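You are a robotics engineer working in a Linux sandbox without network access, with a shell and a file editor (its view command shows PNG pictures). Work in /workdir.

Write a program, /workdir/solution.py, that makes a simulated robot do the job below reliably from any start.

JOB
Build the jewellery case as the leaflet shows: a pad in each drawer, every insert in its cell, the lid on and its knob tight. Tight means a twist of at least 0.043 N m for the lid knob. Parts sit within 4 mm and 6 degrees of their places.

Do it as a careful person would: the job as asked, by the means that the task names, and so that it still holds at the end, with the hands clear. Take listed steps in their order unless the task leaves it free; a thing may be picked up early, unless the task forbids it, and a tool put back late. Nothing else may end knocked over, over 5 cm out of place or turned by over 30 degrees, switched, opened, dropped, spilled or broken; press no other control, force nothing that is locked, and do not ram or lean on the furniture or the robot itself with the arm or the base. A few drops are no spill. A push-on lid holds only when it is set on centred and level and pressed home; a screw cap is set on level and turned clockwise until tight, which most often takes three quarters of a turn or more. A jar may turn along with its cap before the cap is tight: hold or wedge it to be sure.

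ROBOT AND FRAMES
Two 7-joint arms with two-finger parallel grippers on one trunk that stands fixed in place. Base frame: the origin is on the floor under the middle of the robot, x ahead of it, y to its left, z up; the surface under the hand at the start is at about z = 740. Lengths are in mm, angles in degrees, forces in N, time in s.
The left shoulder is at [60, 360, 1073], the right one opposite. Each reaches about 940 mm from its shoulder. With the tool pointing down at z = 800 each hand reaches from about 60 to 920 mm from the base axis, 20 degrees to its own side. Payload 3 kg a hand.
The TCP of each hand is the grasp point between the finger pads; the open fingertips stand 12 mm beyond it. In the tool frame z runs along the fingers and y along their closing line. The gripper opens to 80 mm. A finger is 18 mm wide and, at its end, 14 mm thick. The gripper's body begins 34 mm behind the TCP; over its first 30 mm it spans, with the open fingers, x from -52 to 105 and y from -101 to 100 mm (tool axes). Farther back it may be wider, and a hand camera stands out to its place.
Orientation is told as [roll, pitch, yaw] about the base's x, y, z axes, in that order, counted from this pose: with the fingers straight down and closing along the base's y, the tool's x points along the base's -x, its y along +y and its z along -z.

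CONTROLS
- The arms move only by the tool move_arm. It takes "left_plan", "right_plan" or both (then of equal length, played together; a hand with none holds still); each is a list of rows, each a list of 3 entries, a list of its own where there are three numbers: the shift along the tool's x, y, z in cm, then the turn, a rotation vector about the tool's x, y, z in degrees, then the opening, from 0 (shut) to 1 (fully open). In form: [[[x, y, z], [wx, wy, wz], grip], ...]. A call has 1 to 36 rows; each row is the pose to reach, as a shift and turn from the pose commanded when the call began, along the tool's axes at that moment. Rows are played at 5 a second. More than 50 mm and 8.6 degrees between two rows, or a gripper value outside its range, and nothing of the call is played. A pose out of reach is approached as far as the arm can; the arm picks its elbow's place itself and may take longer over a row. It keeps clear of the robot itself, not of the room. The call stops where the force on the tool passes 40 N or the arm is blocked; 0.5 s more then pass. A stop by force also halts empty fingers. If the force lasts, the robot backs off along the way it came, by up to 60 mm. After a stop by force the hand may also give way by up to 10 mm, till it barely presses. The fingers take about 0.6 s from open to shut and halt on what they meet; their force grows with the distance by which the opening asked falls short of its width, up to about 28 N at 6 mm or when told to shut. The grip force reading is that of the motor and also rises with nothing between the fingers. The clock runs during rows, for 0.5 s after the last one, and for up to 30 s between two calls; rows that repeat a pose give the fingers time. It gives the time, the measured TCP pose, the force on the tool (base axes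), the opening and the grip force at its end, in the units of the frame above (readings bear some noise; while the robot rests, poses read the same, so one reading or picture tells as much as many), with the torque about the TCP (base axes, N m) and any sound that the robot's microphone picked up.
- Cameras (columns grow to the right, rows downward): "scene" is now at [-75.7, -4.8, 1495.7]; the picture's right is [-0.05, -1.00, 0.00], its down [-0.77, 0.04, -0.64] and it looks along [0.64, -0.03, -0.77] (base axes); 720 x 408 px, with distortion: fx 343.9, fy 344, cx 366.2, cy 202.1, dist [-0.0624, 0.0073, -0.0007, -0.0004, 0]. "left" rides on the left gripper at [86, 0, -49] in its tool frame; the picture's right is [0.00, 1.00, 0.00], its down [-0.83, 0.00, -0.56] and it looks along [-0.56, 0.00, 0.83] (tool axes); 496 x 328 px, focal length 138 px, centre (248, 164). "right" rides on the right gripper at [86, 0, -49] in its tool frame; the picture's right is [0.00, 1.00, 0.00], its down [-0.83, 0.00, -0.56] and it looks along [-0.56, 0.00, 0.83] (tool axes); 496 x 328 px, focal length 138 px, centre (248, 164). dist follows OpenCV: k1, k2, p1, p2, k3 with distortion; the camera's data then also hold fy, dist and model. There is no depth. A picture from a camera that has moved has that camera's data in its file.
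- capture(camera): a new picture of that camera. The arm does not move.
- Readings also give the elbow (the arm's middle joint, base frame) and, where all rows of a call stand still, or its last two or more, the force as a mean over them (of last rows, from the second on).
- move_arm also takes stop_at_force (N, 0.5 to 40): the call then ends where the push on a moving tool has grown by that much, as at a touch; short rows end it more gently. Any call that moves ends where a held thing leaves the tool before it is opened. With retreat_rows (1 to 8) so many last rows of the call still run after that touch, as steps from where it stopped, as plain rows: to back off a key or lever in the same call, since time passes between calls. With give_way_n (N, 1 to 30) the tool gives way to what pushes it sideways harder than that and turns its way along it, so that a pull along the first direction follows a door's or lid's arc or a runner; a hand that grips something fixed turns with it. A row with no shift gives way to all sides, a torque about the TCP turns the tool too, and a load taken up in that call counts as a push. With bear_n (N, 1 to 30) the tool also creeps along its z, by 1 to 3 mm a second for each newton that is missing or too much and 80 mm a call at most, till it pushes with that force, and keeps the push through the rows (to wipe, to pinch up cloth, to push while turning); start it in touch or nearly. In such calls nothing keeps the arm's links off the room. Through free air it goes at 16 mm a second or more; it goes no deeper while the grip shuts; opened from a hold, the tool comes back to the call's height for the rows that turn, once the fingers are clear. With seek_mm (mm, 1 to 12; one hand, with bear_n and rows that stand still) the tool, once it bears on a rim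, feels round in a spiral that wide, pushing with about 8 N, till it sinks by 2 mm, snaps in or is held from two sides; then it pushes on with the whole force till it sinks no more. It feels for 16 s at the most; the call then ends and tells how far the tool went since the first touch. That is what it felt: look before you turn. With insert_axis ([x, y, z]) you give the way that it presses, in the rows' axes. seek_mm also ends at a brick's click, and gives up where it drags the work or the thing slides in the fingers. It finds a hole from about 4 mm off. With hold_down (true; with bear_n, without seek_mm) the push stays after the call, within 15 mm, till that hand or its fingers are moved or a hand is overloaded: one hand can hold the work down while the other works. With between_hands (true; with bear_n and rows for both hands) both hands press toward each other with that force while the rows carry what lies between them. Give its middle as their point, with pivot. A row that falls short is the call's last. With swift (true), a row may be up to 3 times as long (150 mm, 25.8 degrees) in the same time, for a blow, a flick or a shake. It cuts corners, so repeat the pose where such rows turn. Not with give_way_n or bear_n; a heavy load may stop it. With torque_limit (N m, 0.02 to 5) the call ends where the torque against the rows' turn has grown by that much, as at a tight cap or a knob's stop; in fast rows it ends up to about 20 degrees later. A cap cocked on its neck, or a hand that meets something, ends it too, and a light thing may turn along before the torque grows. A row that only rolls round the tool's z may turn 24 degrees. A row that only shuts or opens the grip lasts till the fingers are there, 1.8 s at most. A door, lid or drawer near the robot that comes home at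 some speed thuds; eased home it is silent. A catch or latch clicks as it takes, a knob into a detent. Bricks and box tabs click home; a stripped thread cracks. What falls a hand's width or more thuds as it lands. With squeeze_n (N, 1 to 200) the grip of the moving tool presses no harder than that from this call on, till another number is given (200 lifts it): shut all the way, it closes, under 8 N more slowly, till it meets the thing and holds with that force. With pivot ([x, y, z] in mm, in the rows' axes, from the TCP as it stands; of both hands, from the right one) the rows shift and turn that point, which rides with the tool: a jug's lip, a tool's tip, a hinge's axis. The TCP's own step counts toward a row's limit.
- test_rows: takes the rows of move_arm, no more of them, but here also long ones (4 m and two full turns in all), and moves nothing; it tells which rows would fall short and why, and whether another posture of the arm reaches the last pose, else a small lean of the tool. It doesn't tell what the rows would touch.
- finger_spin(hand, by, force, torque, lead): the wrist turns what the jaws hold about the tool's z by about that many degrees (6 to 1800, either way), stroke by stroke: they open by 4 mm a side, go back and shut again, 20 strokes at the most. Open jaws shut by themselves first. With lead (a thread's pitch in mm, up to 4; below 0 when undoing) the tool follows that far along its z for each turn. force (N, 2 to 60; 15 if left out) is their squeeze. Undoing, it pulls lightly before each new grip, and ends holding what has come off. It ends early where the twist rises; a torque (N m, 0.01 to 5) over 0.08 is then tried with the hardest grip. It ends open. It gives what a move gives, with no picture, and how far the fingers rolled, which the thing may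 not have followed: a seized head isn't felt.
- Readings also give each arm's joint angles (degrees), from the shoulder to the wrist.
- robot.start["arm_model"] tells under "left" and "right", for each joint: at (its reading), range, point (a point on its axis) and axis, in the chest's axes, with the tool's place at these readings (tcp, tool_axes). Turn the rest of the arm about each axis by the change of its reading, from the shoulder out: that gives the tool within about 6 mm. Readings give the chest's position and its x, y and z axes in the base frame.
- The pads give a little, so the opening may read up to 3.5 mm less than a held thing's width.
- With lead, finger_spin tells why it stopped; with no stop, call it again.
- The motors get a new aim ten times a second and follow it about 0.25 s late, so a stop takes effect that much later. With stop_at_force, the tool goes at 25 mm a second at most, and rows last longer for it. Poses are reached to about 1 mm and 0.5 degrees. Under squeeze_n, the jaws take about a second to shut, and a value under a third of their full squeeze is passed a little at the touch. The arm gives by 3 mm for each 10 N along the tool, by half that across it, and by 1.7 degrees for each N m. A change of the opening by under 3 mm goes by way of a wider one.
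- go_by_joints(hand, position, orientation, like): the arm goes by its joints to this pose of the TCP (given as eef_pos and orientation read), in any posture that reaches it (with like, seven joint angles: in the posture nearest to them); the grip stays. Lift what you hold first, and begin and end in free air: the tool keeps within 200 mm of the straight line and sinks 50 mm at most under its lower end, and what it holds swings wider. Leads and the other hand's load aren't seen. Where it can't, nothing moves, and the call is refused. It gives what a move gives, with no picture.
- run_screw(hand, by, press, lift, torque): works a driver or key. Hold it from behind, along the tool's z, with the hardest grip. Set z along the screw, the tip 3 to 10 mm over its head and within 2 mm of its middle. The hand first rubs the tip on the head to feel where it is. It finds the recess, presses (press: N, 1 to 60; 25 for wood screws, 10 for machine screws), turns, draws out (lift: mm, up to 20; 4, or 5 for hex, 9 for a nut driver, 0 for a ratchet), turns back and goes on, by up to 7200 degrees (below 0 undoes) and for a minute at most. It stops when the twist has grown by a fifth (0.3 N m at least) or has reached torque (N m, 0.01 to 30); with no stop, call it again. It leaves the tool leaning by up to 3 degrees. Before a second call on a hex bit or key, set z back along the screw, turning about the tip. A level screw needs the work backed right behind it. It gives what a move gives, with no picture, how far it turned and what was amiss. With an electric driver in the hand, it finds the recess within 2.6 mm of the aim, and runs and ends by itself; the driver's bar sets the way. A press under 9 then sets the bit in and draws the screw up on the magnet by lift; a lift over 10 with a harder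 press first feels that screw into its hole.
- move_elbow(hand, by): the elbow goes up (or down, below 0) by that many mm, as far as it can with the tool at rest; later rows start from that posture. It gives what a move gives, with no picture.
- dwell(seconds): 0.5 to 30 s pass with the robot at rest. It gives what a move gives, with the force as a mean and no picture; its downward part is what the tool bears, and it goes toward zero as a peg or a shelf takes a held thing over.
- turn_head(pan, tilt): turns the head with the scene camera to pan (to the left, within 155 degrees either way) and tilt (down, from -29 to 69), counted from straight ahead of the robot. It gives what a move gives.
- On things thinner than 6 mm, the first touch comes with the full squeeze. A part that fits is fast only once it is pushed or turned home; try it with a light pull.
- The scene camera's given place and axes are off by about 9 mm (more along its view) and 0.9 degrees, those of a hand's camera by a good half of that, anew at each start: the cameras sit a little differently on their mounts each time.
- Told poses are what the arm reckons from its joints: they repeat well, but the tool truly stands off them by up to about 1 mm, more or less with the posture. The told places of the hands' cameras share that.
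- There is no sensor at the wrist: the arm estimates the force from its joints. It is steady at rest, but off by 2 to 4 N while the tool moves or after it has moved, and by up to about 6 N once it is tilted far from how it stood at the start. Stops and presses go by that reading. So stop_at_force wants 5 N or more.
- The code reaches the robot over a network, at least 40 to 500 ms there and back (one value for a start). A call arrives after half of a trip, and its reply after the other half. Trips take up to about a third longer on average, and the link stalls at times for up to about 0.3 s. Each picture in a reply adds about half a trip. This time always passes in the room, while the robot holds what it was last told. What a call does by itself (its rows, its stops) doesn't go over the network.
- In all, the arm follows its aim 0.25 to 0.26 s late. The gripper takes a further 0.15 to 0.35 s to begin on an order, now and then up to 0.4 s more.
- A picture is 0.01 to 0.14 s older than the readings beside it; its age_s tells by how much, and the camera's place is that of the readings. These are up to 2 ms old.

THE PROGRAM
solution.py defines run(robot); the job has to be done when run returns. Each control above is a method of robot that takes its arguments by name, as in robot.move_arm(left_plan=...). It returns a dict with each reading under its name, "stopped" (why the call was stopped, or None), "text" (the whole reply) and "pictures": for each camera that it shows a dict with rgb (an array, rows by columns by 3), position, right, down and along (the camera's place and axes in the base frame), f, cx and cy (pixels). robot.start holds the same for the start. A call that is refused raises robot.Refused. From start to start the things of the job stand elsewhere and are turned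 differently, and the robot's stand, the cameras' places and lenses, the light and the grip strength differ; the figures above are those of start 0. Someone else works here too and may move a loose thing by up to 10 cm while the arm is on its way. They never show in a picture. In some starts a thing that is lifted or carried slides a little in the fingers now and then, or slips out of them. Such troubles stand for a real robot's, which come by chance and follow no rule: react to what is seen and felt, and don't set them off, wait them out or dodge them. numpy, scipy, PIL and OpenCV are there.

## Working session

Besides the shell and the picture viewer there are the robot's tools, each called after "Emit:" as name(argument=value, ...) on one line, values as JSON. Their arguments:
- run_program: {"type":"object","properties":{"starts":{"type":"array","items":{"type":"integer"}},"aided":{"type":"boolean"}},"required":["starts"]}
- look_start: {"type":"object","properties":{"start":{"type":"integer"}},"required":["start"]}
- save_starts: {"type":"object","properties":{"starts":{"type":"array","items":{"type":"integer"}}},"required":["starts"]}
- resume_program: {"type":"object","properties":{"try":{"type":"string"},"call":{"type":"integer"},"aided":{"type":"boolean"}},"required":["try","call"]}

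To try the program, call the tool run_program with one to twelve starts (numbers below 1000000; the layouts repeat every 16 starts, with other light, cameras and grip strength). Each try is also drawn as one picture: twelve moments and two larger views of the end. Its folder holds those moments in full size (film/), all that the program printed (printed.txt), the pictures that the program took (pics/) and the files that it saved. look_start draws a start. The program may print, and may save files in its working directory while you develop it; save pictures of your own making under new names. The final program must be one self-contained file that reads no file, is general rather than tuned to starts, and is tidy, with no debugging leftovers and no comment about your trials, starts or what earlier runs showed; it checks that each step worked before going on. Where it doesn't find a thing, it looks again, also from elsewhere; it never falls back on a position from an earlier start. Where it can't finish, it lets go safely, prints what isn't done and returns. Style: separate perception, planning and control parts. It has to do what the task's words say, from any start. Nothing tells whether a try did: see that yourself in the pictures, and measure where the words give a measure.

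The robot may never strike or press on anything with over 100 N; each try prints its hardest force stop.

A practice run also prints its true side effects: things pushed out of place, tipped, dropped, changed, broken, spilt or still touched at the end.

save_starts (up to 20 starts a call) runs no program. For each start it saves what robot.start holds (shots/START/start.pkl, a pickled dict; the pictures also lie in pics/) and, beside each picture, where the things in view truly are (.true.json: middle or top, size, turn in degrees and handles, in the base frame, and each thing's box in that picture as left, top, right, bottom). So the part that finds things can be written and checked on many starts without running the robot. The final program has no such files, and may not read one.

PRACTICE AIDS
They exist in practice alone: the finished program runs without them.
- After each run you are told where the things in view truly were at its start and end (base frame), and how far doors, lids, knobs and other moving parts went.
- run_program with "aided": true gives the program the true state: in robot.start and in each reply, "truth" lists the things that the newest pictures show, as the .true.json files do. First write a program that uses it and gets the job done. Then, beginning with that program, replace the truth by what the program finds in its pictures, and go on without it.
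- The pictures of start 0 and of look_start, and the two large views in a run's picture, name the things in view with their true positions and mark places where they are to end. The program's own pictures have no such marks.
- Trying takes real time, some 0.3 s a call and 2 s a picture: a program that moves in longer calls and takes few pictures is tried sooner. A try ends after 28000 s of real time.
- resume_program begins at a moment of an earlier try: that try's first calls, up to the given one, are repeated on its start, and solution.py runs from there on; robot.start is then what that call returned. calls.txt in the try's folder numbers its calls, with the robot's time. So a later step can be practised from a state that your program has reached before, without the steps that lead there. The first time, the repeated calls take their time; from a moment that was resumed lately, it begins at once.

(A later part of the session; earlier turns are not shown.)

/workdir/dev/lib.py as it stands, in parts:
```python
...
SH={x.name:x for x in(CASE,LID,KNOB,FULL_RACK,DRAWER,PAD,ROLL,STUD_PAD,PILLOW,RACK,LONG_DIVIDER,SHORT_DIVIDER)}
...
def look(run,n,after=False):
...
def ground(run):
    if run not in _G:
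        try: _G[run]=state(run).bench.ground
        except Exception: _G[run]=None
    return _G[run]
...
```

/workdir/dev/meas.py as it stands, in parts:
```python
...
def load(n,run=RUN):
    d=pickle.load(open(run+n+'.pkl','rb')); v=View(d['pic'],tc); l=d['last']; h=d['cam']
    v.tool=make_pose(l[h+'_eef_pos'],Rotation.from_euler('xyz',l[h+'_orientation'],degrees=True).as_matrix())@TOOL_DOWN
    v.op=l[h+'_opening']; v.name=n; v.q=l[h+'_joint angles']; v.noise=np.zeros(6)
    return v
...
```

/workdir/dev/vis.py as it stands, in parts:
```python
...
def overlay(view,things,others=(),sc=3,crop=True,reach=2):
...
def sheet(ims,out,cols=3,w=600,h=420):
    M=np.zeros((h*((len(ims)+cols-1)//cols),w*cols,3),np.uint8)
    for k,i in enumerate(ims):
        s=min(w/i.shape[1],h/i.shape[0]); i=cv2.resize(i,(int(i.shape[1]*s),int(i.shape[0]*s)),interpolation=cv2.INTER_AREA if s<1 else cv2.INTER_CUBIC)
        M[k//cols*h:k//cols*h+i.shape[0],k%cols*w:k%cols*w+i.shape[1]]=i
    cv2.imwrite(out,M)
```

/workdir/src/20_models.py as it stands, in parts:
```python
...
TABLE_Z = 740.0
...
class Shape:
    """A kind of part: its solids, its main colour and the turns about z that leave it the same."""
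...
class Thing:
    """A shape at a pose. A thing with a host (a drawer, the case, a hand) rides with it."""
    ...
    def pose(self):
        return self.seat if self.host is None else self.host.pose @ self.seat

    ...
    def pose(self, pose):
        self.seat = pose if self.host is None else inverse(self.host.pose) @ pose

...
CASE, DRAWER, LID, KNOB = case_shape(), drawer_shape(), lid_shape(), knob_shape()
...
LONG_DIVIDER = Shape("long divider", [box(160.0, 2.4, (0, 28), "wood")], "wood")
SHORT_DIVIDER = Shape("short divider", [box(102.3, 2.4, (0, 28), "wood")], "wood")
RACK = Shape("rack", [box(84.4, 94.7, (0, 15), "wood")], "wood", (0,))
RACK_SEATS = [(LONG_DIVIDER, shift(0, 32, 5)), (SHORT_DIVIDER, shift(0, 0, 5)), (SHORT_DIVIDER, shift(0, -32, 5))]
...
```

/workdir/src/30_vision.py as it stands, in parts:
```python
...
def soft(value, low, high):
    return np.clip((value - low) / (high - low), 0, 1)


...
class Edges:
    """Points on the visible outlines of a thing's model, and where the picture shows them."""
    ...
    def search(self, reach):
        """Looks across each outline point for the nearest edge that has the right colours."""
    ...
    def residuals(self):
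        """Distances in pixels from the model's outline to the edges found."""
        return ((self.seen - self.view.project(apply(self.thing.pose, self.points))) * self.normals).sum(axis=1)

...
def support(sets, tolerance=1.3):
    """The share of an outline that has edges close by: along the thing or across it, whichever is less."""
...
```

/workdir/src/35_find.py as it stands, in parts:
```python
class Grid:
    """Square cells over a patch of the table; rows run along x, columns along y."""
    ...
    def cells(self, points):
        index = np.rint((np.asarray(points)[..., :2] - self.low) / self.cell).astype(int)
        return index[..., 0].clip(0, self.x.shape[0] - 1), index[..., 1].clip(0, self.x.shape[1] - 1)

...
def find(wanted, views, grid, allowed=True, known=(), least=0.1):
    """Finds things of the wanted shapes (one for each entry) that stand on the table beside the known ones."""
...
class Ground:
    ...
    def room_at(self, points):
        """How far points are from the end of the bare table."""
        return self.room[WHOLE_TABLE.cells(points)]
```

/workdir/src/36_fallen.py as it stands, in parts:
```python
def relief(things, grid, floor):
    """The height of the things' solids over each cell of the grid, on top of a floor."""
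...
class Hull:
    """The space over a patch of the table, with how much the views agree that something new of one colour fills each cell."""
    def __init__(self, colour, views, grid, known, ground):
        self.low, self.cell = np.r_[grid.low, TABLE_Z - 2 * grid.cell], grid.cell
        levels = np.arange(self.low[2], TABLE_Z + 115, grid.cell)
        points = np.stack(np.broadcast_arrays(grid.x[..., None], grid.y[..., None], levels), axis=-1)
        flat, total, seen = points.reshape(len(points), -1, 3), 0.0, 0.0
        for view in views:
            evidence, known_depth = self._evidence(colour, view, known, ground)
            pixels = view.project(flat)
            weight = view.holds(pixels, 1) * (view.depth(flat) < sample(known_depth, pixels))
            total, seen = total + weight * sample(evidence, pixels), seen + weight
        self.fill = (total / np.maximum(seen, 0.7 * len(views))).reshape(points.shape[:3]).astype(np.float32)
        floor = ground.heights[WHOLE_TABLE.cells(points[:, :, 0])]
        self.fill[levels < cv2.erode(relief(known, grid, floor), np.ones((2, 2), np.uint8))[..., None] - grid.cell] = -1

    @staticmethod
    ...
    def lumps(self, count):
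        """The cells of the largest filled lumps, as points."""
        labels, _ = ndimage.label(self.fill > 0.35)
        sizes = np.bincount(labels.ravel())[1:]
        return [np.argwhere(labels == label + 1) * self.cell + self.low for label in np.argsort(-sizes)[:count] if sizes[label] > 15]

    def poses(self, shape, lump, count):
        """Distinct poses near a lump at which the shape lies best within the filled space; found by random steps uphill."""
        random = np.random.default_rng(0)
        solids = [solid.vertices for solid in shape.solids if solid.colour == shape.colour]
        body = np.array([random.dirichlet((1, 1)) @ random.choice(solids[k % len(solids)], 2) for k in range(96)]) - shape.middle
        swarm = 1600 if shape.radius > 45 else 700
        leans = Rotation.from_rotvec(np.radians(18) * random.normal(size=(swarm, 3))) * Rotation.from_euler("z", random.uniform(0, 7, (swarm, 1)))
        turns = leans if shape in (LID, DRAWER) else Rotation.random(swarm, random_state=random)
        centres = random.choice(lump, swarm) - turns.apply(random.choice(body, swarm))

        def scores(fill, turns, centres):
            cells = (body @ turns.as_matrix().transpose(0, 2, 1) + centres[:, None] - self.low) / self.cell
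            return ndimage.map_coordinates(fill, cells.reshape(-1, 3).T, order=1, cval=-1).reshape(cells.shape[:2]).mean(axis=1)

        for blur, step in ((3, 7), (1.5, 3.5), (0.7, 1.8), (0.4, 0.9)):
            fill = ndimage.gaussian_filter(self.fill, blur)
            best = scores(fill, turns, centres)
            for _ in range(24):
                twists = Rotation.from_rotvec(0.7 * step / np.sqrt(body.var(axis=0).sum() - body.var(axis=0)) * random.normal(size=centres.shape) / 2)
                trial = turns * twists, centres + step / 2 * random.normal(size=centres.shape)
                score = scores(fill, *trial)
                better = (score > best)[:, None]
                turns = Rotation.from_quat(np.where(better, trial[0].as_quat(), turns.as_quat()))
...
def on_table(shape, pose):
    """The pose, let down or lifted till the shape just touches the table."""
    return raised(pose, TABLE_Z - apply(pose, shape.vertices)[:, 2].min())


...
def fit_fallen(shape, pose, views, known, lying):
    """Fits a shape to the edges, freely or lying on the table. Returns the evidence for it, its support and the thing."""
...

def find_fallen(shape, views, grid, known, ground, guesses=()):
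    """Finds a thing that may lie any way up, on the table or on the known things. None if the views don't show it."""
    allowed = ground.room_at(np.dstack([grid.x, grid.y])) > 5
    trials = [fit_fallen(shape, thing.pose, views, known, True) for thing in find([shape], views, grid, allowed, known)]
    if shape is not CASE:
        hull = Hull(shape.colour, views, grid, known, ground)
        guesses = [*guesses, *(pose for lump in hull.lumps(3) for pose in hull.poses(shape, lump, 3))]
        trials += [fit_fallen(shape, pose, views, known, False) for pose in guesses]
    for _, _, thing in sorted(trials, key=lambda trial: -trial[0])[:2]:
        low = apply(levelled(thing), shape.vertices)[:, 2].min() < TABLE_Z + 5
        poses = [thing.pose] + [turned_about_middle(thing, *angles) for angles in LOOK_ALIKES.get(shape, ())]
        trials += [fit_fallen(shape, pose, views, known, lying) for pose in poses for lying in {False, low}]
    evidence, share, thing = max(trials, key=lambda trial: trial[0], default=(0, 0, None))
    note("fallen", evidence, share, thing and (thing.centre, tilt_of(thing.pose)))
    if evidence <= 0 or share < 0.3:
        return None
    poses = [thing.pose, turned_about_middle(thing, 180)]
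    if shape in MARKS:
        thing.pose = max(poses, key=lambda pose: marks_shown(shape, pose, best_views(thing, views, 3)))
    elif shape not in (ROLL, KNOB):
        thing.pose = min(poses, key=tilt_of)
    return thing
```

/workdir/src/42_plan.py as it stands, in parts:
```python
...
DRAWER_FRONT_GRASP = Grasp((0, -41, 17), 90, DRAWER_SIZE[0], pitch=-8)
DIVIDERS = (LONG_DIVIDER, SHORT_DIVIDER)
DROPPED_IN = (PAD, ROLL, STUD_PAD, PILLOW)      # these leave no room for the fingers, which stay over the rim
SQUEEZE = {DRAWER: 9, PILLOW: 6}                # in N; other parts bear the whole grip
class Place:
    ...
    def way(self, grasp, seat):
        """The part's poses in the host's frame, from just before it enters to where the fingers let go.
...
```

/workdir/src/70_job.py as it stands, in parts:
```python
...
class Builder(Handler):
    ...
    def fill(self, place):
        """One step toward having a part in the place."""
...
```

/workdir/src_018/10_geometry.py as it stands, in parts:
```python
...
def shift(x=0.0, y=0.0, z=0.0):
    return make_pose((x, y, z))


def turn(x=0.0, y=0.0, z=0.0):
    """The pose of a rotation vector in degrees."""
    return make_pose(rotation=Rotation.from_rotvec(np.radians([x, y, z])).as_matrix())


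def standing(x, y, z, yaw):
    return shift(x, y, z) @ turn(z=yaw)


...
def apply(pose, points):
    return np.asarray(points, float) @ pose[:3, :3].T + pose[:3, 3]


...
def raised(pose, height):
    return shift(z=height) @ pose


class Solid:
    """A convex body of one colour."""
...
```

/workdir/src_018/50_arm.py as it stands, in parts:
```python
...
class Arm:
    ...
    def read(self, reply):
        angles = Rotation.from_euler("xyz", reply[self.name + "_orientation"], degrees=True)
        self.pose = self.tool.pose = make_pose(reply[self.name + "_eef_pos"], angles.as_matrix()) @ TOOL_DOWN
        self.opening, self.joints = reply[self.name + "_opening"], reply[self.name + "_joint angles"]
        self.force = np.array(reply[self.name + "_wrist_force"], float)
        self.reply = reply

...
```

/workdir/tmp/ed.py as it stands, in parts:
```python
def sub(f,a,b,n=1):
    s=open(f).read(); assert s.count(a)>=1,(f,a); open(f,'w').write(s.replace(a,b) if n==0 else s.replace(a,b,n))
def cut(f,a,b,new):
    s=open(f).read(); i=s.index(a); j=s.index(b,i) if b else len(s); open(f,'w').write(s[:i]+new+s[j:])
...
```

```bash
cd /workdir && cat tmp/ff.py; cat dev/lib.py; cat tmp/ed.py; cat lg.sh; ls runs | tail -30; grep -h "DATA" runs/019_start*/log.txt | cut -c1-260
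```

```text
exec(open('/workdir/dev/lib.py').read())
cases=sorted(glob.glob('/workdir/runs/'+(sys.argv[1])+'/drop*.pkl'))
if len(sys.argv)>2: cases=[c for c in cases if any(k in c for k in sys.argv[2:])]
last=[None]
def note(*a): last[0]=a
ims=[]
for f in cases:
    run=f.split('/')[-2]; d=pickle.load(open(f,'rb')); sh=SH[d['shape']]; a,b=d['looks']
    L=[look(run,n) for n in range(a,b)]; vs=[v for v,_ in L]; known=L[0][1]; g=ground(run); t0=time.time()
    r=160+sh.radius; th=find_fallen(sh,vs[:3],Grid(d['spot'][:2]-r,d['spot'][:2]+r),known,g); s1=last[0]; t1=time.time()-t0
    tr=d['truth']
    def desc(s,th): return 'None %.0f %.2f'%(s[1],s[2]) if th is None else 'ev %.0f sup %.2f err %s tilt %.0f'%(s[1],s[2],np.round(th.centre-(tr['centre'] if tr else 0)).astype(int).tolist(),tilt_of(th.pose))
    out=f"{run[-2:]}:{a} {sh.name} true {tr and (tr['tilt'],tr['centre'][2]-740)} | {desc(s1,th)} {t1:.0f}s"
    if len(vs)>3:
        c=np.array(tr['centre'][:2]); r=sh.radius+25
        th2=find_fallen(sh,vs[1:],Grid(c-r,c+r),known,g,[th.pose] if th else []); out+=' | '+desc(last[0],th2); th=th2 or th
    print(out,flush=True)
    if th is not None: ims.append(overlay(vs[-1],[th],known,4,True))
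sheet(ims,'/workdir/tmp/o.png',8,240,200)
import sys,time,glob,json,pickle,os
for f in sorted(glob.glob('/workdir/src/*.py')): exec(compile(open(f).read(),f,'exec'))
exec(open('/workdir/dev/vis.py').read())
def rd(r,n):
    return make_pose(r[n+'_eef_pos'],Rotation.from_euler('xyz',r[n+'_orientation'],degrees=True).as_matrix())@TOOL_DOWN
def survey(s,run='006'):
    d=pickle.load(open(glob.glob(f'/workdir/runs/{run}*_start{s}/survey.pkl')[0],'rb')); st=d['start']
    cams={n:Camera(st['pictures'][n],rd(st,n)) for n in('left','right')}
    vs=[]
    for v in sorted(d['views'],key=lambda v:abs(tool_yaw(v['pose']))+abs(v['pose'][1,3])/100):
        w=View(v['pic'],cams[v['arm']],v['pose'],v['op'],Bench()); w.raw=v; vs.append(w)
    return vs,cams,st
def truth(s):
    return json.load(open(glob.glob(f'/workdir/shots/{s%16}/pics/*scene.true.json')[0]))['things']
SH={x.name:x for x in(CASE,LID,KNOB,FULL_RACK,DRAWER,PAD,ROLL,STUD_PAD,PILLOW,RACK,LONG_DIVIDER,SHORT_DIVIDER)}
def solved(s):
    vs,cams,st=survey(s); a,b=pickle.load(open(f'/workdir/tmp/found{s}.pkl','rb'))
    for n in cams: cams[n].mount=b[n]
    return vs,cams,st,[Thing(SH[n],p) for n,p in a]
def g8(a,lo=0,hi=1): return cv2.cvtColor((soft(a,lo,hi)*255).astype(np.uint8)[::-1,::-1].copy(),cv2.COLOR_GRAY2BGR)
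def note(*a): pass
class FakeArm:
    def __init__(s,st,n): s.name=n; s.reach=Reach(st,n)
def bench(s):
    a,g,st=pickle.load(open(f'/workdir/tmp/bench{s}.pkl','rb')); th=[Thing(SH[n],p) for n,p,h in a]
    for t,(n,p,h) in zip(th,a): t.host=None if h is None else th[h]
    G=Ground.__new__(Ground); G.__dict__=g
    return Bench(th,G),st
def look(run,n,after=False):
    d=pickle.load(open(f'/workdir/runs/{run}/look{n:03d}.pkl','rb'))
    c=Camera.__new__(Camera); c.__dict__=d['cam']
    th=pickle.load(open(f'/workdir/runs/{run}/look{n:03d}.after','rb')) if after else d['things']
    th=[Thing(SH[a],p) for a,p in th]; tool=Thing(hand_shape(80),d['pose'])
    for k,h in enumerate(d.get('hosts',())):
        if h is not None: th[k].ride(tool if h<0 else th[h])
    b=Bench(th,ground(run)); v=View(d['pic'],c,d['pose'],d['op'],b); v.raw=d; v.bench=b
    return v,th
def raw(v,sc=1): return cv2.resize(np.asarray(v.raw['pic']['rgb'])[:,:,2::-1].copy(),None,fx=sc,fy=sc,interpolation=cv2.INTER_CUBIC)
def survey2(run,n=10):
    "fresh (uncalibrated) survey views of a run"
    cams={}; vs=[]
    for k in range(n):
        d=pickle.load(open(f'/workdir/runs/{run}/look{k:03d}.pkl','rb'))
        if d['arm'] not in cams:
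            c=Camera.__new__(Camera); c.told_mount=c.mount=d['cam']['told_mount']; c.table_colour=None; cams[d['arm']]=c
        v=View(d['pic'],cams[d['arm']],d['pose'],d['op'],Bench()); v.raw=d; vs.append(v)
    return vs,cams

class _U(pickle.Unpickler):
    def persistent_load(self,i): return None if i=='robot' else globals()[i[6:]] if i.startswith('class ') else SH[i]
def state(run,call=None):
    fs=sorted(glob.glob(f'/workdir/runs/{run}/state*.pkl'),key=lambda f:int(f.split('state')[1][:-4]))
    return _U(open(fs[0] if call is None else f'/workdir/runs/{run}/state{call}.pkl','rb')).load()[0]
_G={}
def ground(run):
    if run not in _G:
        try: _G[run]=state(run).bench.ground
        except Exception: _G[run]=None
    return _G[run]
def _told(r): return ''
def checkpoint(b): pass
def sub(f,a,b,n=1):
    s=open(f).read(); assert s.count(a)>=1,(f,a); open(f,'w').write(s.replace(a,b) if n==0 else s.replace(a,b,n))
def cut(f,a,b,new):
    s=open(f).read(); i=s.index(a); j=s.index(b,i) if b else len(s); open(f,'w').write(s[:i]+new+s[j:])
G,M,V,F,B,R,P,A,C=['/workdir/src/'+n+'.py' for n in '10_geometry 20_models 30_vision 35_find 38_bench 40_reach 42_plan 50_arm 60_build'.split()]
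D='/workdir/dev/debug.py'
J='/workdir/src/70_job.py'
#!/bin/bash
# lg.sh run [from-call] [to-call] [exclude-regex]
awk -v a=${2:-0} -v b=${3:-9999} '{c=substr($1,2)+0; if(substr($1,1,1)=="[" && c>=a && c<=b) print}' /workdir/runs/$1/log.txt | grep -v "CHECKPOINT\|${4:-arrive}" | sed 's/  */ /g; s/\[ /[/g; s/ \]/]/g; s/-0\. /0 /g; s/ 0\. / 0 /g;s/ 0\. / 0 /g; s/^\[\([0-9]*\) [0-9]*\]/\1/' | cut -c1-${W:-150}
015_start8
016_start0
017_start16
017_start18
017_start19
017_start21
018_start20
018_start21
018_start22
018_start23
018_start24
018_start25
018_start26
018_start27
018_start28
018_start29
018_start30
018_start31
019_start16
019_start18
019_start20
019_start21
019_start22
019_start25
019_start26
019_start27
019_start28
019_start29
019_start30
019_start31
[309 629] DATA ring roll 53 58 [ 392.56 -272.16  752.5 ] {'name': 'ring roll', 'centre': [392.0, -345.0, 748.0], 'size': [49.0, 15.0, 17.0], 'yaw': -23.0, 'tilt': 0, 'foot_top_z': [740.0, 757.0]}
[330 674] DATA ring roll 60 65 [650.25 -56.61 821.5 ] {'name': 'ring roll', 'centre': [649.0, -55.0, 787.0], 'size': [49.0, 15.0, 17.0], 'yaw': -134.0, 'tilt': 0, 'foot_top_z': [779.0, 796.0]}
[359 729] DATA ring roll 68 73 [ 595.25 -474.37  754.4 ] {'name': 'ring roll', 'centre': [637.0, -526.0, 748.0], 'size': [49.0, 15.0, 17.0], 'yaw': 0.0, 'tilt': 0, 'foot_top_z': [740.0, 757.0]}
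[379 770] DATA stud pad 75 80 [617.83 -98.37 819.9 ] {'name': 'stud pad', 'centre': [670.0, -221.0, 748.0], 'size': [49.0, 46.0, 16.0], 'yaw': -141.0, 'tilt': 180, 'foot_top_z': [740.0, 756.0]}
[423 863] DATA watch pillow 85 90 [545.75 -45.68 819.7 ] {'name': 'watch pillow', 'centre': [489.0, -51.0, 753.0], 'size': [49.0, 46.0, 26.0], 'yaw': 92.0, 'tilt': 0, 'foot_top_z': [740.0, 766.0]}
[458 925] DATA lid 95 98 [ 672.57 -289.47  792.5 ] None
[475 955] DATA knob 101 104 [ 687.63 -346.49  773.  ] None
[123 275] DATA stud pad 23 28 [ 549.84 -114.24  806.3 ] {'name': 'stud pad', 'centre': [518.0, -73.0, 748.0], 'size': [49.0, 46.0, 16.0], 'yaw': 46.0, 'tilt': 0, 'foot_top_z': [740.0, 756.0]}
[225 459] DATA long divider 42 47 [722.8  228.83 750.9 ] {'name': 'long divider', 'centre': [715.0, 279.0, 741.0], 'size': [161.0, 2.0, 28.0], 'yaw': -30.0, 'tilt': 90, 'foot_top_z': [740.0, 742.0]}
[246 501] DATA short divider 49 54 [638.44  83.22 821.81] {'name': 'short divider', 'centre': [711.0, 147.0, 741.0], 'size': [103.0, 2.0, 28.0], 'yaw': -1.0, 'tilt': 90, 'foot_top_z': [740.0, 742.0]}
[266 538] DATA short divider 56 61 [747.33 251.94 753.53] {'name': 'short divider', 'centre': [698.0, 320.0, 743.0], 'size': [103.0, 2.0, 28.0], 'yaw': -3.0, 'tilt': 88, 'foot_top_z': [740.0, 746.0]}
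[288 583] DATA ring roll 63 68 [540.64  92.4  820.  ] {'name': 'ring roll', 'centre': [540.0, 93.0, 787.0], 'size': [49.0, 15.0, 17.0], 'yaw': -90.0, 'tilt': 0, 'foot_top_z': [779.0, 796.0]}
[310 634] DATA ring roll 70 75 [737.67 -21.57 767.9 ] {'name': 'ring roll', 'centre': [777.0, -75.0, 748.0], 'size': [49.0, 15.0, 17.0], 'yaw': 164.0, 'tilt': 0, 'foot_top_z': [740.0, 757.0]}
[342 700] DATA ring roll 78 83 [558.25  87.5  820.6 ] {'name': 'ring roll', 'centre': [540.0, 93.0, 787.0], 'size': [49.0, 15.0, 17.0], 'yaw': -90.0, 'tilt': 0, 'foot_top_z': [779.0, 796.0]}
[371 749] DATA stud pad 86 91 [554.4   40.36 778.6 ] {'name': 'stud pad', 'centre': [519.0, -75.0, 748.0], 'size': [49.0, 46.0, 16.0], 'yaw': 42.0, 'tilt': 0, 'foot_top_z': [740.0, 756.0]}
[53 151] DATA ring roll 12 17 [ 579.66 -158.9   750.7 ] {'name': 'ring roll', 'centre': [568.0, -136.0, 748.0], 'size': [49.0, 15.0, 17.0], 'yaw': -62.0, 'tilt': 0, 'foot_top_z': [740.0, 757.0]}
[300 713] DATA ring roll 53 58 [ 662.91 -139.87  806.7 ] {'name': 'ring roll', 'centre': [631.0, -190.0, 748.0], 'size': [49.0, 15.0, 17.0], 'yaw': 163.0, 'tilt': 0, 'foot_top_z': [740.0, 757.0]}
[317 748] DATA ring roll 59 64 [ 744.84 -351.17  752.  ] {'name': 'ring roll', 'centre': [795.0, -365.0, 748.0], 'size': [49.0, 15.0, 17.0], 'yaw': 116.0, 'tilt': 0, 'foot_top_z': [740.0, 757.0]}
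[295 585] DATA ring roll 50 55 [ 502.98 -165.62  820.3 ] {'name': 'ring roll', 'centre': [493.0, -244.0, 748.0], 'size': [49.0, 15.0, 17.0], 'yaw': -136.0, 'tilt': 90, 'foot_top_z': [740.0, 755.0]}
[327 652] DATA ring roll 58 63 [ 411.27 -260.26  777.6 ] {'name': 'ring roll', 'centre': [399.0, -311.0, 748.0], 'size': [49.0, 15.0, 17.0], 'yaw': 44.0, 'tilt': 0, 'foot_top_z': [740.0, 757.0]}
[365 726] DATA ring roll 68 73 [ 487.65 -176.25  820.2 ] {'name': 'ring roll', 'centre': [522.0, -238.0, 756.0], 'size': [49.0, 15.0, 17.0], 'yaw': 75.0, 'tilt': 64, 'foot_top_z': [739.0, 773.0]}
[382 762] DATA stud pad 75 78 [498.43 -30.98 821.4 ] None
[403 807] DATA stud pad 80 85 [371.09 -21.21 821.5 ] {'name': 'stud pad', 'centre': [415.0, 13.0, 748.0], 'size': [49.0, 46.0, 16.0], 'yaw': 158.0, 'tilt': 0, 'foot_top_z': [740.0, 756.0]}
[427 860] DATA watch pillow 87 92 [ 399.1  -112.01  819.7 ] {'name': 'watch pillow', 'centre': [418.0, -163.0, 763.0], 'size': [49.0, 46.0, 26.0], 'yaw': 179.0, 'tilt': 90, 'foot_top_z': [740.0, 786.0]}
[461 926] DATA watch pillow 97 102 [ 345.33 -107.15  820.6 ] {'name': 'watch pillow', 'centre': [418.0, -163.0, 763.0], 'size': [49.0, 46.0, 26.0], 'yaw': 179.0, 'tilt': 90, 'foot_top_z': [740.0, 786.0]}
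[477 960] DATA lid 104 107 [470.36 -60.18 820.1 ] None
[53 132] DATA watch pillow 12 17 [522.86 173.2  780.8 ] {'name': 'watch pillow', 'centre': [508.0, 130.0, 782.0], 'size': [49.0, 46.0, 26.0], 'yaw': -123.0, 'tilt': 0, 'foot_top_z': [769.0, 795.0]}
[206 426] DATA stud pad 41 46 [ 682.63 -105.59  751.8 ] {'name': 'stud pad', 'centre': [666.0, -139.0, 748.0], 'size': [49.0, 46.0, 16.0], 'yaw': -95.0, 'tilt': 0, 'foot_top_z': [740.0, 756.0]}
[267 542] DATA long divider 54 59 [571.4  10.3 821.3] {'name': 'long divider', 'centre': [641.0, 60.0, 755.0], 'size': [161.0, 2.0, 28.0], 'yaw': 8.0, 'tilt': 91, 'foot_top_z': [740.0, 771.0]}
[287 578] DATA short divider 61 66 [497.61 331.59 784.97] {'name': 'short divider', 'centre': [499.0, 382.0, 759.0], 'size': [103.0, 2.0, 28.0], 'yaw': 6.0, 'tilt': 5, 'foot_top_z': [745.0, 773.0]}
[306 612] DATA short divider 68 73 [662.63 185.92 751.2 ] {'name': 'short divider', 'centre': [621.0, 244.0, 741.0], 'size': [103.0, 2.0, 28.0], 'yaw': -20.0, 'tilt': 90, 'foot_top_z': [740.0, 742.0]}
[327 654] DATA ring roll 75 80 [ 558.38 -333.79  751.9 ] {'name': 'ring roll', 'centre': [590.0, -362.0, 748.0], 'size': [49.0, 15.0, 17.0], 'yaw': -48.0, 'tilt': 0, 'foot_top_z': [740.0, 757.0]}
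[348 700] DATA ring roll 82 87 [448.14 -51.02 821.1 ] {'name': 'ring roll', 'centre': [448.0, -50.0, 787.0], 'size': [49.0, 15.0, 17.0], 'yaw': 1.0, 'tilt': 0, 'foot_top_z': [779.0, 796.0]}
[367 737] DATA ring roll 88 93 [ 686.06 -444.08  771.59] {'name': 'ring roll', 'centre': [688.0, -457.0, 748.0], 'size': [49.0, 15.0, 17.0], 'yaw': -133.0, 'tilt': 0, 'foot_top_z': [740.0, 757.0]}
[52 131] DATA ring roll 12 17 [ 500.33 -130.1   776.5 ] {'name': 'ring roll', 'centre': [503.0, -77.0, 748.0], 'size': [49.0, 15.0, 17.0], 'yaw': -135.0, 'tilt': 0, 'foot_top_z': [740.0, 757.0]}
[49 118] DATA ring roll 12 17 [ 700.36 -144.52  751.8 ] {'name': 'ring roll', 'centre': [666.0, -114.0, 748.0], 'size': [49.0, 15.0, 17.0], 'yaw': -67.0, 'tilt': 0, 'foot_top_z': [740.0, 757.0]}
[244 469] DATA long divider 44 49 [607.38 169.39 764.8 ] {'name': 'long divider', 'centre': [613.0, 227.0, 741.0], 'size': [161.0, 2.0, 28.0], 'yaw': -82.0, 'tilt': 90, 'foot_top_z': [740.0, 742.0]}
[264 511] DATA short divider 51 56 [592.32   4.11 820.94] {'name': 'short divider', 'centre': [640.0, 51.0, 741.0], 'size': [103.0, 2.0, 28.0], 'yaw': -72.0, 'tilt': 90, 'foot_top_z': [740.0, 742.0]}
[285 550] DATA short divider 58 63 [672.77 291.94 755.  ] {'name': 'short divider', 'centre': [702.0, 341.0, 741.0], 'size': [103.0, 2.0, 28.0], 'yaw': -1.0, 'tilt': 90, 'foot_top_z': [740.0, 742.0]}
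[306 590] DATA ring roll 65 70 [ 704.74 -106.1   767.6 ] {'name': 'ring roll', 'centre': [666.0, -114.0, 748.0], 'size': [49.0, 15.0, 17.0], 'yaw': -67.0, 'tilt': 0, 'foot_top_z': [740.0, 757.0]}
[327 632] DATA ring roll 72 77 [623.36 -21.76 820.1 ] {'name': 'ring roll', 'centre': [671.0, -51.0, 748.0], 'size': [49.0, 15.0, 17.0], 'yaw': 32.0, 'tilt': 0, 'foot_top_z': [740.0, 757.0]}
[58 147] DATA stud pad 14 17 [ 529.2  -300.11  752.41] None
[369 788] DATA ring roll 62 67 [527.76 -51.73 822.  ] {'name': 'ring roll', 'centre': [520.0, -116.0, 748.0], 'size': [49.0, 15.0, 17.0], 'yaw': 99.0, 'tilt': 0, 'foot_top_z': [740.0, 757.0]}
[398 843] DATA ring roll 70 75 [ 512.7  -386.96  771.5 ] {'name': 'ring roll', 'centre': [537.0, -451.0, 748.0], 'size': [49.0, 15.0, 17.0], 'yaw': 56.0, 'tilt': 90, 'foot_top_z': [740.0, 755.0]}
[418 885] DATA stud pad 77 82 [555.88 -49.1  822.1 ] {'name': 'stud pad', 'centre': [538.0, -87.0, 764.0], 'size': [49.0, 46.0, 16.0], 'yaw': -61.0, 'tilt': 63, 'foot_top_z': [739.0, 788.0]}
```

```bash
cd /workdir && cat dev/vis.py; cat > tmp/fd.py <<'E'
exec(open('/workdir/dev/lib.py').read())
ims=[]
for run,a in [('019_start18',42),('019_start18',49),('019_start18',56),('019_start25',54),('019_start25',68),('019_start29',44),('019_start29',51),('019_start29',58)]:
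    try: d=pickle.load(open(f'/workdir/runs/{run}/drop{a:03d}.pkl','rb'))
    except Exception as e: print(run,a,e); continue
    sh=SH[d['shape']]; tr=d['truth']
    v,known=look(run,d['looks'][1]-1)
    t=Thing(sh,standing(*tr['centre'],tr['yaw'])@turn(x=tr['tilt'])@shift(*-sh.middle))
    e=Edges(v,t,known).search(2); print(run,a,len(e.points),support([e]),e.weights.mean(),np.abs(e.residuals()).mean())
    ims.append(overlay(v,[t],known,4,True))
sheet(ims,'/workdir/tmp/o.png',4,400,300)
E
ls runs/019_start*/drop*.pkl | tr '\n' ' ' | sed 's#runs/019_start##g; s#/drop#:#g; s#.pkl##g'; python tmp/fd.py
```

```text
import pickle
np.set_printoptions(precision=2,suppress=True,linewidth=200)
def overlay(view,things,others=(),sc=3,crop=True,reach=2):
    im=np.clip(view.image*140,0,255).astype(np.uint8)[:,:,::-1]
    im=cv2.resize(im,None,fx=sc,fy=sc,interpolation=cv2.INTER_CUBIC); allp=[]
    for t in things:
        e=Edges(view,t,[o for o in list(things)+list(others) if o is not t]).search(reach)
        p=view.project(apply(t.pose,e.points)); r=e.residuals(); allp.append(p)
        for q,rr,w in zip(p,r,e.weights):
            col=(0,255,0) if abs(rr)<0.5 and w>.1 else (0,255,255) if abs(rr)<0.9 and w>.1 else (255,0,255)
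            cv2.circle(im,tuple(int(v) for v in np.round(((q+.5)*sc-.5)*16)),16,col,-1,cv2.LINE_AA,4)
    allp=np.concatenate(allp) if allp else np.zeros((0,2))
    if crop and len(allp):
        a=np.maximum(allp.min(0)-12,0).astype(int)*sc; b=(allp.max(0)+12).astype(int)*sc
        im=im[a[1]:b[1],a[0]:b[0]]
    return im
def sheet(ims,out,cols=3,w=600,h=420):
    M=np.zeros((h*((len(ims)+cols-1)//cols),w*cols,3),np.uint8)
    for k,i in enumerate(ims):
        s=min(w/i.shape[1],h/i.shape[0]); i=cv2.resize(i,(int(i.shape[1]*s),int(i.shape[0]*s)),interpolation=cv2.INTER_AREA if s<1 else cv2.INTER_CUBIC)
        M[k//cols*h:k//cols*h+i.shape[0],k%cols*w:k%cols*w+i.shape[1]]=i
    cv2.imwrite(out,M)
16:053 16:060 16:068 16:075 16:085 16:095 16:101 18:023 18:042 18:049 18:056 18:063 18:070 18:078 18:086 21:012 21:053 21:059 22:050 22:058 22:068 22:075 22:080 22:087 22:097 22:104 25:012 25:041 25:054 25:061 25:068 25:075 25:082 25:088 26:012 29:012 29:044 29:051 29:058 29:065 29:072 30:014 30:062 30:070 30:077 019_start18 42 97 0.48846342660775643 0.9395095114068952 0.42681940808542135
019_start18 49 74 0.9833679833679834 0.98033023686917 0.2700963589537627
019_start18 56 69 0.44513457556935815 0.7083450560796656 0.9606656307004399
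019_start25 54 121 0.06198347107438016 0.3694938938450025 2.2751663335375856
019_start25 68 72 0.5492424242424242 0.9881836811929406 0.8184059780669849
019_start29 44 116 0.9634182908545726 0.9191286660455835 0.4903761823826388
019_start29 51 65 0.8861538461538462 0.8745429583863358 0.5851633043129368
019_start29 58 90 0.527536231884058 0.8243295280722934 0.5629535843482582
```

View /workdir/tmp/o.png

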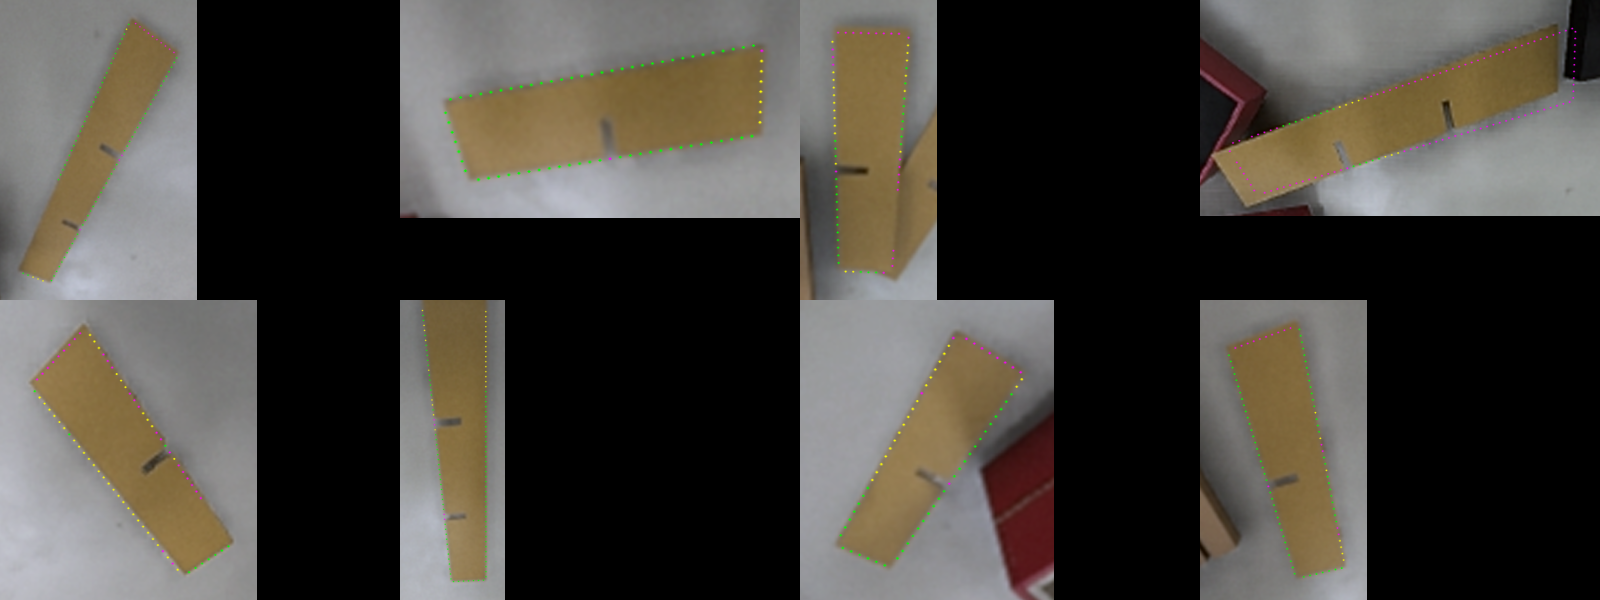

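```bash
cd /workdir && cat > tmp/fd.py <<'E'
exec(open('/workdir/dev/lib.py').read())
for run,a in [('019_start18',42),('019_start18',49),('019_start25',54),('019_start29',51)]:
    d=pickle.load(open(f'/workdir/runs/{run}/drop{a:03d}.pkl','rb'))
    sh=SH[d['shape']]; tr=d['truth']; a,b=d['looks']
    L=[look(run,n) for n in range(a,b)]; vs=[v for v,_ in L][:3]; known=L[0][1]; g=ground(run); r=160+sh.radius
    h=Hull(sh.colour,vs,Grid(d['spot'][:2]-r,d['spot'][:2]+r),known,g); print(run,a,tr['centre'])
    for l in h.lumps(3):
        print(' lump',len(l),l.mean(0),np.ptp(l,axis=0))
        for p in h.poses(sh,l,3):
            e,s,t=fit_fallen(sh,p,vs,known,False)
            print('   ',apply(p,sh.middle)-tr['centre'],p[2,:3],'->',int(e),round(s,2),t.centre-tr['centre'],t.pose[2,:3])
E
python tmp/fd.py
```

```text
019_start18 42 [715.0, 279.0, 741.0]
 lump 12032 [714.2  273.08 766.79] [147.5  95.   95. ]
    [-19.82   9.96  37.05] [-0.31 -0.    0.95] -> -21 0.15 [-20.23   9.42  36.16] [-0.35 -0.04  0.94]
    [-19.86  10.13  40.54] [-0.21  0.1   0.97] -> 1 0.22 [-17.61  14.37  36.3 ] [-0.17  0.27  0.95]
    [-19.16   8.44  46.72] [-0.4  -0.13 -0.91] -> -22 0.1 [-19.14   7.78  47.64] [-0.36 -0.13 -0.93]
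 lump 155 [674.62 288.87 841.68] [25.  22.5 37.5]
    [-10.9   -1.35  54.73] [-0.56  0.12  0.82] -> -23 0.1 [-9.13  1.86 54.7 ] [-0.53  0.2   0.82]
    [-14.84  -5.39  65.57] [-0.74  0.2   0.64] -> 11 0.13 [-22.84   2.17  65.94] [-0.2   0.71  0.68]
    [ -6.85 -10.07  69.27] [-0.82  0.32  0.48] -> -4 0.24 [ -8.65 -10.74  67.76] [-0.8   0.3   0.53]
019_start18 49 [711.0, 147.0, 741.0]
 lump 8469 [701.84 138.52 770.9 ] [100.  45. 115.]
    [ -1.66 -11.86  43.27] [ 0.77  0.33 -0.54] -> 1 0.3 [  0.69 -17.11  42.69] [ 0.78  0.17 -0.6 ]
    [ -6.53 -10.06  45.78] [-0.77 -0.34 -0.54] -> 0 0.22 [-6.53 -9.46 46.03] [-0.79 -0.3  -0.54]
    [ -4.73 -10.51  48.93] [-0.86  0.23  0.47] -> 5 0.57 [-5.65 -7.64 50.01] [-0.82  0.22  0.53]
 lump 2264 [716.59 255.5  767.03] [142.5  95.   72.5]
    [ 14.44 114.24  17.43] [-0.2  -0.72 -0.67] -> 18 0.27 [ 14.71 117.73  21.21] [-0.25 -0.73 -0.63]
    [  3.84 118.18  19.11] [-0.18  0.74  0.65] -> 0 0.0 [  3.84 118.18  19.11] [-0.18  0.74  0.65]
    [ 17.07 101.05  26.45] [-0.39 -0.75 -0.54] -> -1 0.08 [ 19.83 106.49  31.98] [-0.44 -0.73 -0.53]
 lump 24 [736.96 200.71 823.54] [12.5 12.5 17.5]
    [17.1  90.83 34.62] [-0.67 -0.74 -0.02] -> 0 0.21 [17.36 91.21 35.18] [-0.63 -0.77 -0.06]
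    [ 7.79 97.58 33.07] [-0.51 -0.74  0.43] -> 4 0.08 [ 12.58 101.69  37.89] [-0.58 -0.73  0.36]
    [13.84 91.95 35.23] [-0.58 -0.75  0.32] -> 0 0.32 [16.95 93.39 37.06] [-0.61 -0.74  0.29]
019_start25 54 [641.0, 60.0, 755.0]
 lump 19784 [623.89  55.09 778.13] [162.5  55.  115. ]
    [-8.71 -5.04 39.93] [-0.59 -0.42 -0.69] -> 16 0.44 [-6.44 -4.42 40.4 ] [-0.53 -0.62 -0.58]
    [-10.53  -4.4   40.45] [-0.58  0.34  0.74] -> 11 0.37 [-6.78 -3.81 42.24] [-0.45  0.58  0.68]
    [-6.34 -4.45 34.76] [-0.52 -0.53 -0.67] -> 82 0.78 [-3.57 -2.25 16.82] [-0.22 -0.93 -0.29]
 lump 26 [428.31 -35.87 813.75] [10.   2.5 30. ]Traceback (most recent call last):
  File "/workdir/tmp/fd.py", line 11, in <module>
    print('   ',apply(p,sh.middle)-tr['centre'],p[2,:3],'->',int(e),round(s,2),t.centre-tr['centre'],t.pose[2,:3])
                                                             ~~~^^^
OverflowError: cannot convert float infinity to integer
```

```bash
cd /workdir && for r in runs/01[2-9]_*; do python - $r <<'E'
import sys,re,os
f=sys.argv[1]+'/log.txt'
if os.path.exists(f):
    n=0;out=[];forced=False
    for l in open(f):
        if '] grip ' in l: n+=1
        if 'FORCED' in l: forced=True
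        if 'DROPPED' in l:
            if not forced: out.append((n,l.split('DROPPED ')[1].split(' [')[0]))
            forced=False
    if out: print(sys.argv[1][5:],n,out)
E
done
```

```text
015_start0 10 [(9, 'drawer')]
015_start3 8 [(3, 'drawer pad')]
015_start8 21 [(10, 'drawer'), (21, 'watch pillow')]
018_start24 28 [(16, 'ring roll'), (17, 'ring roll')]
019_start30 27 [(6, 'drawer pad'), (15, 'drawer')]
```

```bash
cd /workdir && cp -r src src_019 && python - <<'E'
exec(open('/workdir/tmp/ed.py').read())
L='/workdir/src/36_fallen.py'
sub(L,'''        self.fill[levels < cv2.erode(relief(known, grid, floor), np.ones((2, 2), np.uint8))[..., None] - grid.cell] = -1
''','''        self.floor = cv2.erode(relief(known, grid, floor), np.ones((2, 2), np.uint8))
        self.above = levels > self.floor[..., None] - grid.cell
''')
sub(L,'''self.low, self.cell = np.r_[grid.low, TABLE_Z - 2 * grid.cell], grid.cell''','''self.grid, self.low, self.cell = grid, np.r_[grid.low, TABLE_Z - 2 * grid.cell], grid.cell''')
sub(L,'ndimage.label(self.fill > 0.35)','ndimage.label((self.fill > 0.35) & self.above)')
sub(L,'lies best within the filled space;','lies best and lowest within the filled space;')
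cut(L,'            cells = (body @','        for blur, step','''            points = body @ turns.as_matrix().transpose(0, 2, 1) + centres[:, None]
            filled = ndimage.map_coordinates(fill, ((points - self.low) / self.cell).reshape(-1, 3).T, order=1, cval=-1)
            sunk = soft(self.floor[self.grid.cells(points)] - points[..., 2], 1, 5)
            return (filled.reshape(sunk.shape) - 2 * sunk).mean(axis=1) - centres[:, 2] / GRAV

''')
sub(L,'def find_fallen(','''def find_lying(shape, views, grid, known, ground):
    """The poses at which a shape seems to lie on the table in its most usual way."""
    rest = on_table(shape, turn(x=90) @ shift(*-shape.middle)) if shape in DIVIDERS else shift(z=TABLE_Z)
    lying = Shape("lying", [Solid(apply(raised(rest, -TABLE_Z), shape.vertices), shape.colour)], shape.colour) if shape in DIVIDERS else shape
    allowed = ground.room_at(np.dstack([grid.x, grid.y])) > 5
    return [thing.pose @ raised(rest, -TABLE_Z) for thing in find([lying], views, grid, allowed, known)]


def find_fallen(''')
cut(L,'''    allowed = ground.room_at(np.dstack([grid.x, grid.y])) > 5
    trials''','    if shape is not CASE','''    trials = [fit_fallen(shape, pose, views, known, True) for pose in find_lying(shape, views, grid, known, ground)]
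''')
sub(P,'DIVIDERS = (LONG_DIVIDER, SHORT_DIVIDER)\n','')
sub(M,'RACK = Shape','DIVIDERS = (LONG_DIVIDER, SHORT_DIVIDER)\nRACK = Shape')
E
sed -i 's/^cases=sorted/GRAV=float(os.environ.get("GRAV",200))\ncases=sorted/' tmp/ff.py
(GRAV=200 python tmp/ff.py '019_start*' 18/drop04 18/drop056 25/drop054 25/drop06 29/drop04 29/drop05 > tmp/a.txt &  GRAV=80 python tmp/ff.py '019_start*' 18/drop04 18/drop056 25/drop054 25/drop06 29/drop04 29/drop05 > tmp/b.txt; wait); cat tmp/a.txt tmp/b.txt
```

```text
18:42 long divider true (90, 1.0) | ev 139 sup 0.99 err [0, -1, 0] tilt 87 4s | ev 169 sup 0.98 err [1, -1, -2] tilt 91
18:49 short divider true (90, 1.0) | ev 94 sup 0.99 err [0, -1, 0] tilt 90 5s | ev 144 sup 0.98 err [1, 0, 0] tilt 90
18:56 short divider true (88, 3.0) | ev 52 sup 0.78 err [1, -1, -2] tilt 90 5s | ev 67 sup 0.80 err [1, 0, -2] tilt 90
25:54 long divider true (91, 15.0) | ev 103 sup 0.94 err [-1, 1, 4] tilt 85 4s | ev 155 sup 0.73 err [0, 1, 0] tilt 89
25:61 short divider true (5, 19.0) | ev 5 sup 0.63 err [-2, -15, -2] tilt 111 4s | ev 12 sup 0.66 err [6, -16, 0] tilt 175
25:68 short divider true (90, 1.0) | ev 106 sup 0.97 err [-1, 1, 0] tilt 90 5s | ev 138 sup 0.98 err [-1, 1, 0] tilt 90
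29:44 long divider true (90, 1.0) | ev 177 sup 0.99 err [0, 1, 0] tilt 90 3s | ev 187 sup 0.98 err [0, 0, 0] tilt 90
29:51 short divider true (90, 1.0) | ev 95 sup 0.99 err [0, 1, 0] tilt 90 4s | ev 86 sup 0.98 err [0, -1, 0] tilt 90
29:58 short divider true (90, 1.0) | ev 90 sup 0.99 err [0, 0, 0] tilt 90 5s | ev 120 sup 0.76 err [0, -1, 0] tilt 90
18:42 long divider true (90, 1.0) | ev 139 sup 0.99 err [0, -1, 0] tilt 87 4s | ev 169 sup 0.98 err [1, -1, -2] tilt 91
18:49 short divider true (90, 1.0) | ev 94 sup 0.99 err [0, -1, 0] tilt 90 5s | ev 144 sup 0.98 err [1, 0, 0] tilt 90
18:56 short divider true (88, 3.0) | ev 52 sup 0.78 err [1, -1, -2] tilt 90 5s | ev 67 sup 0.80 err [1, 0, -2] tilt 90
25:54 long divider true (91, 15.0) | ev 103 sup 0.94 err [-1, 1, 3] tilt 85 4s | ev 155 sup 0.73 err [0, 1, 0] tilt 89
25:61 short divider true (5, 19.0) | ev 6 sup 0.71 err [-1, -15, -4] tilt 106 4s | ev 0 sup 0.66 err [4, 2, 5] tilt 140
25:68 short divider true (90, 1.0) | ev 106 sup 0.97 err [-1, 1, 0] tilt 90 4s | ev 138 sup 0.98 err [-1, 1, 0] tilt 90
29:44 long divider true (90, 1.0) | ev 177 sup 0.99 err [0, 1, 0] tilt 90 3s | ev 187 sup 0.98 err [0, 0, 0] tilt 90
29:51 short divider true (90, 1.0) | ev 95 sup 0.99 err [0, 1, 0] tilt 90 5s | ev 86 sup 0.98 err [0, -1, 0] tilt 90
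29:58 short divider true (90, 1.0) | ev 90 sup 0.99 err [0, 0, 0] tilt 90 5s | ev 120 sup 0.76 err [0, -1, 0] tilt 90
```

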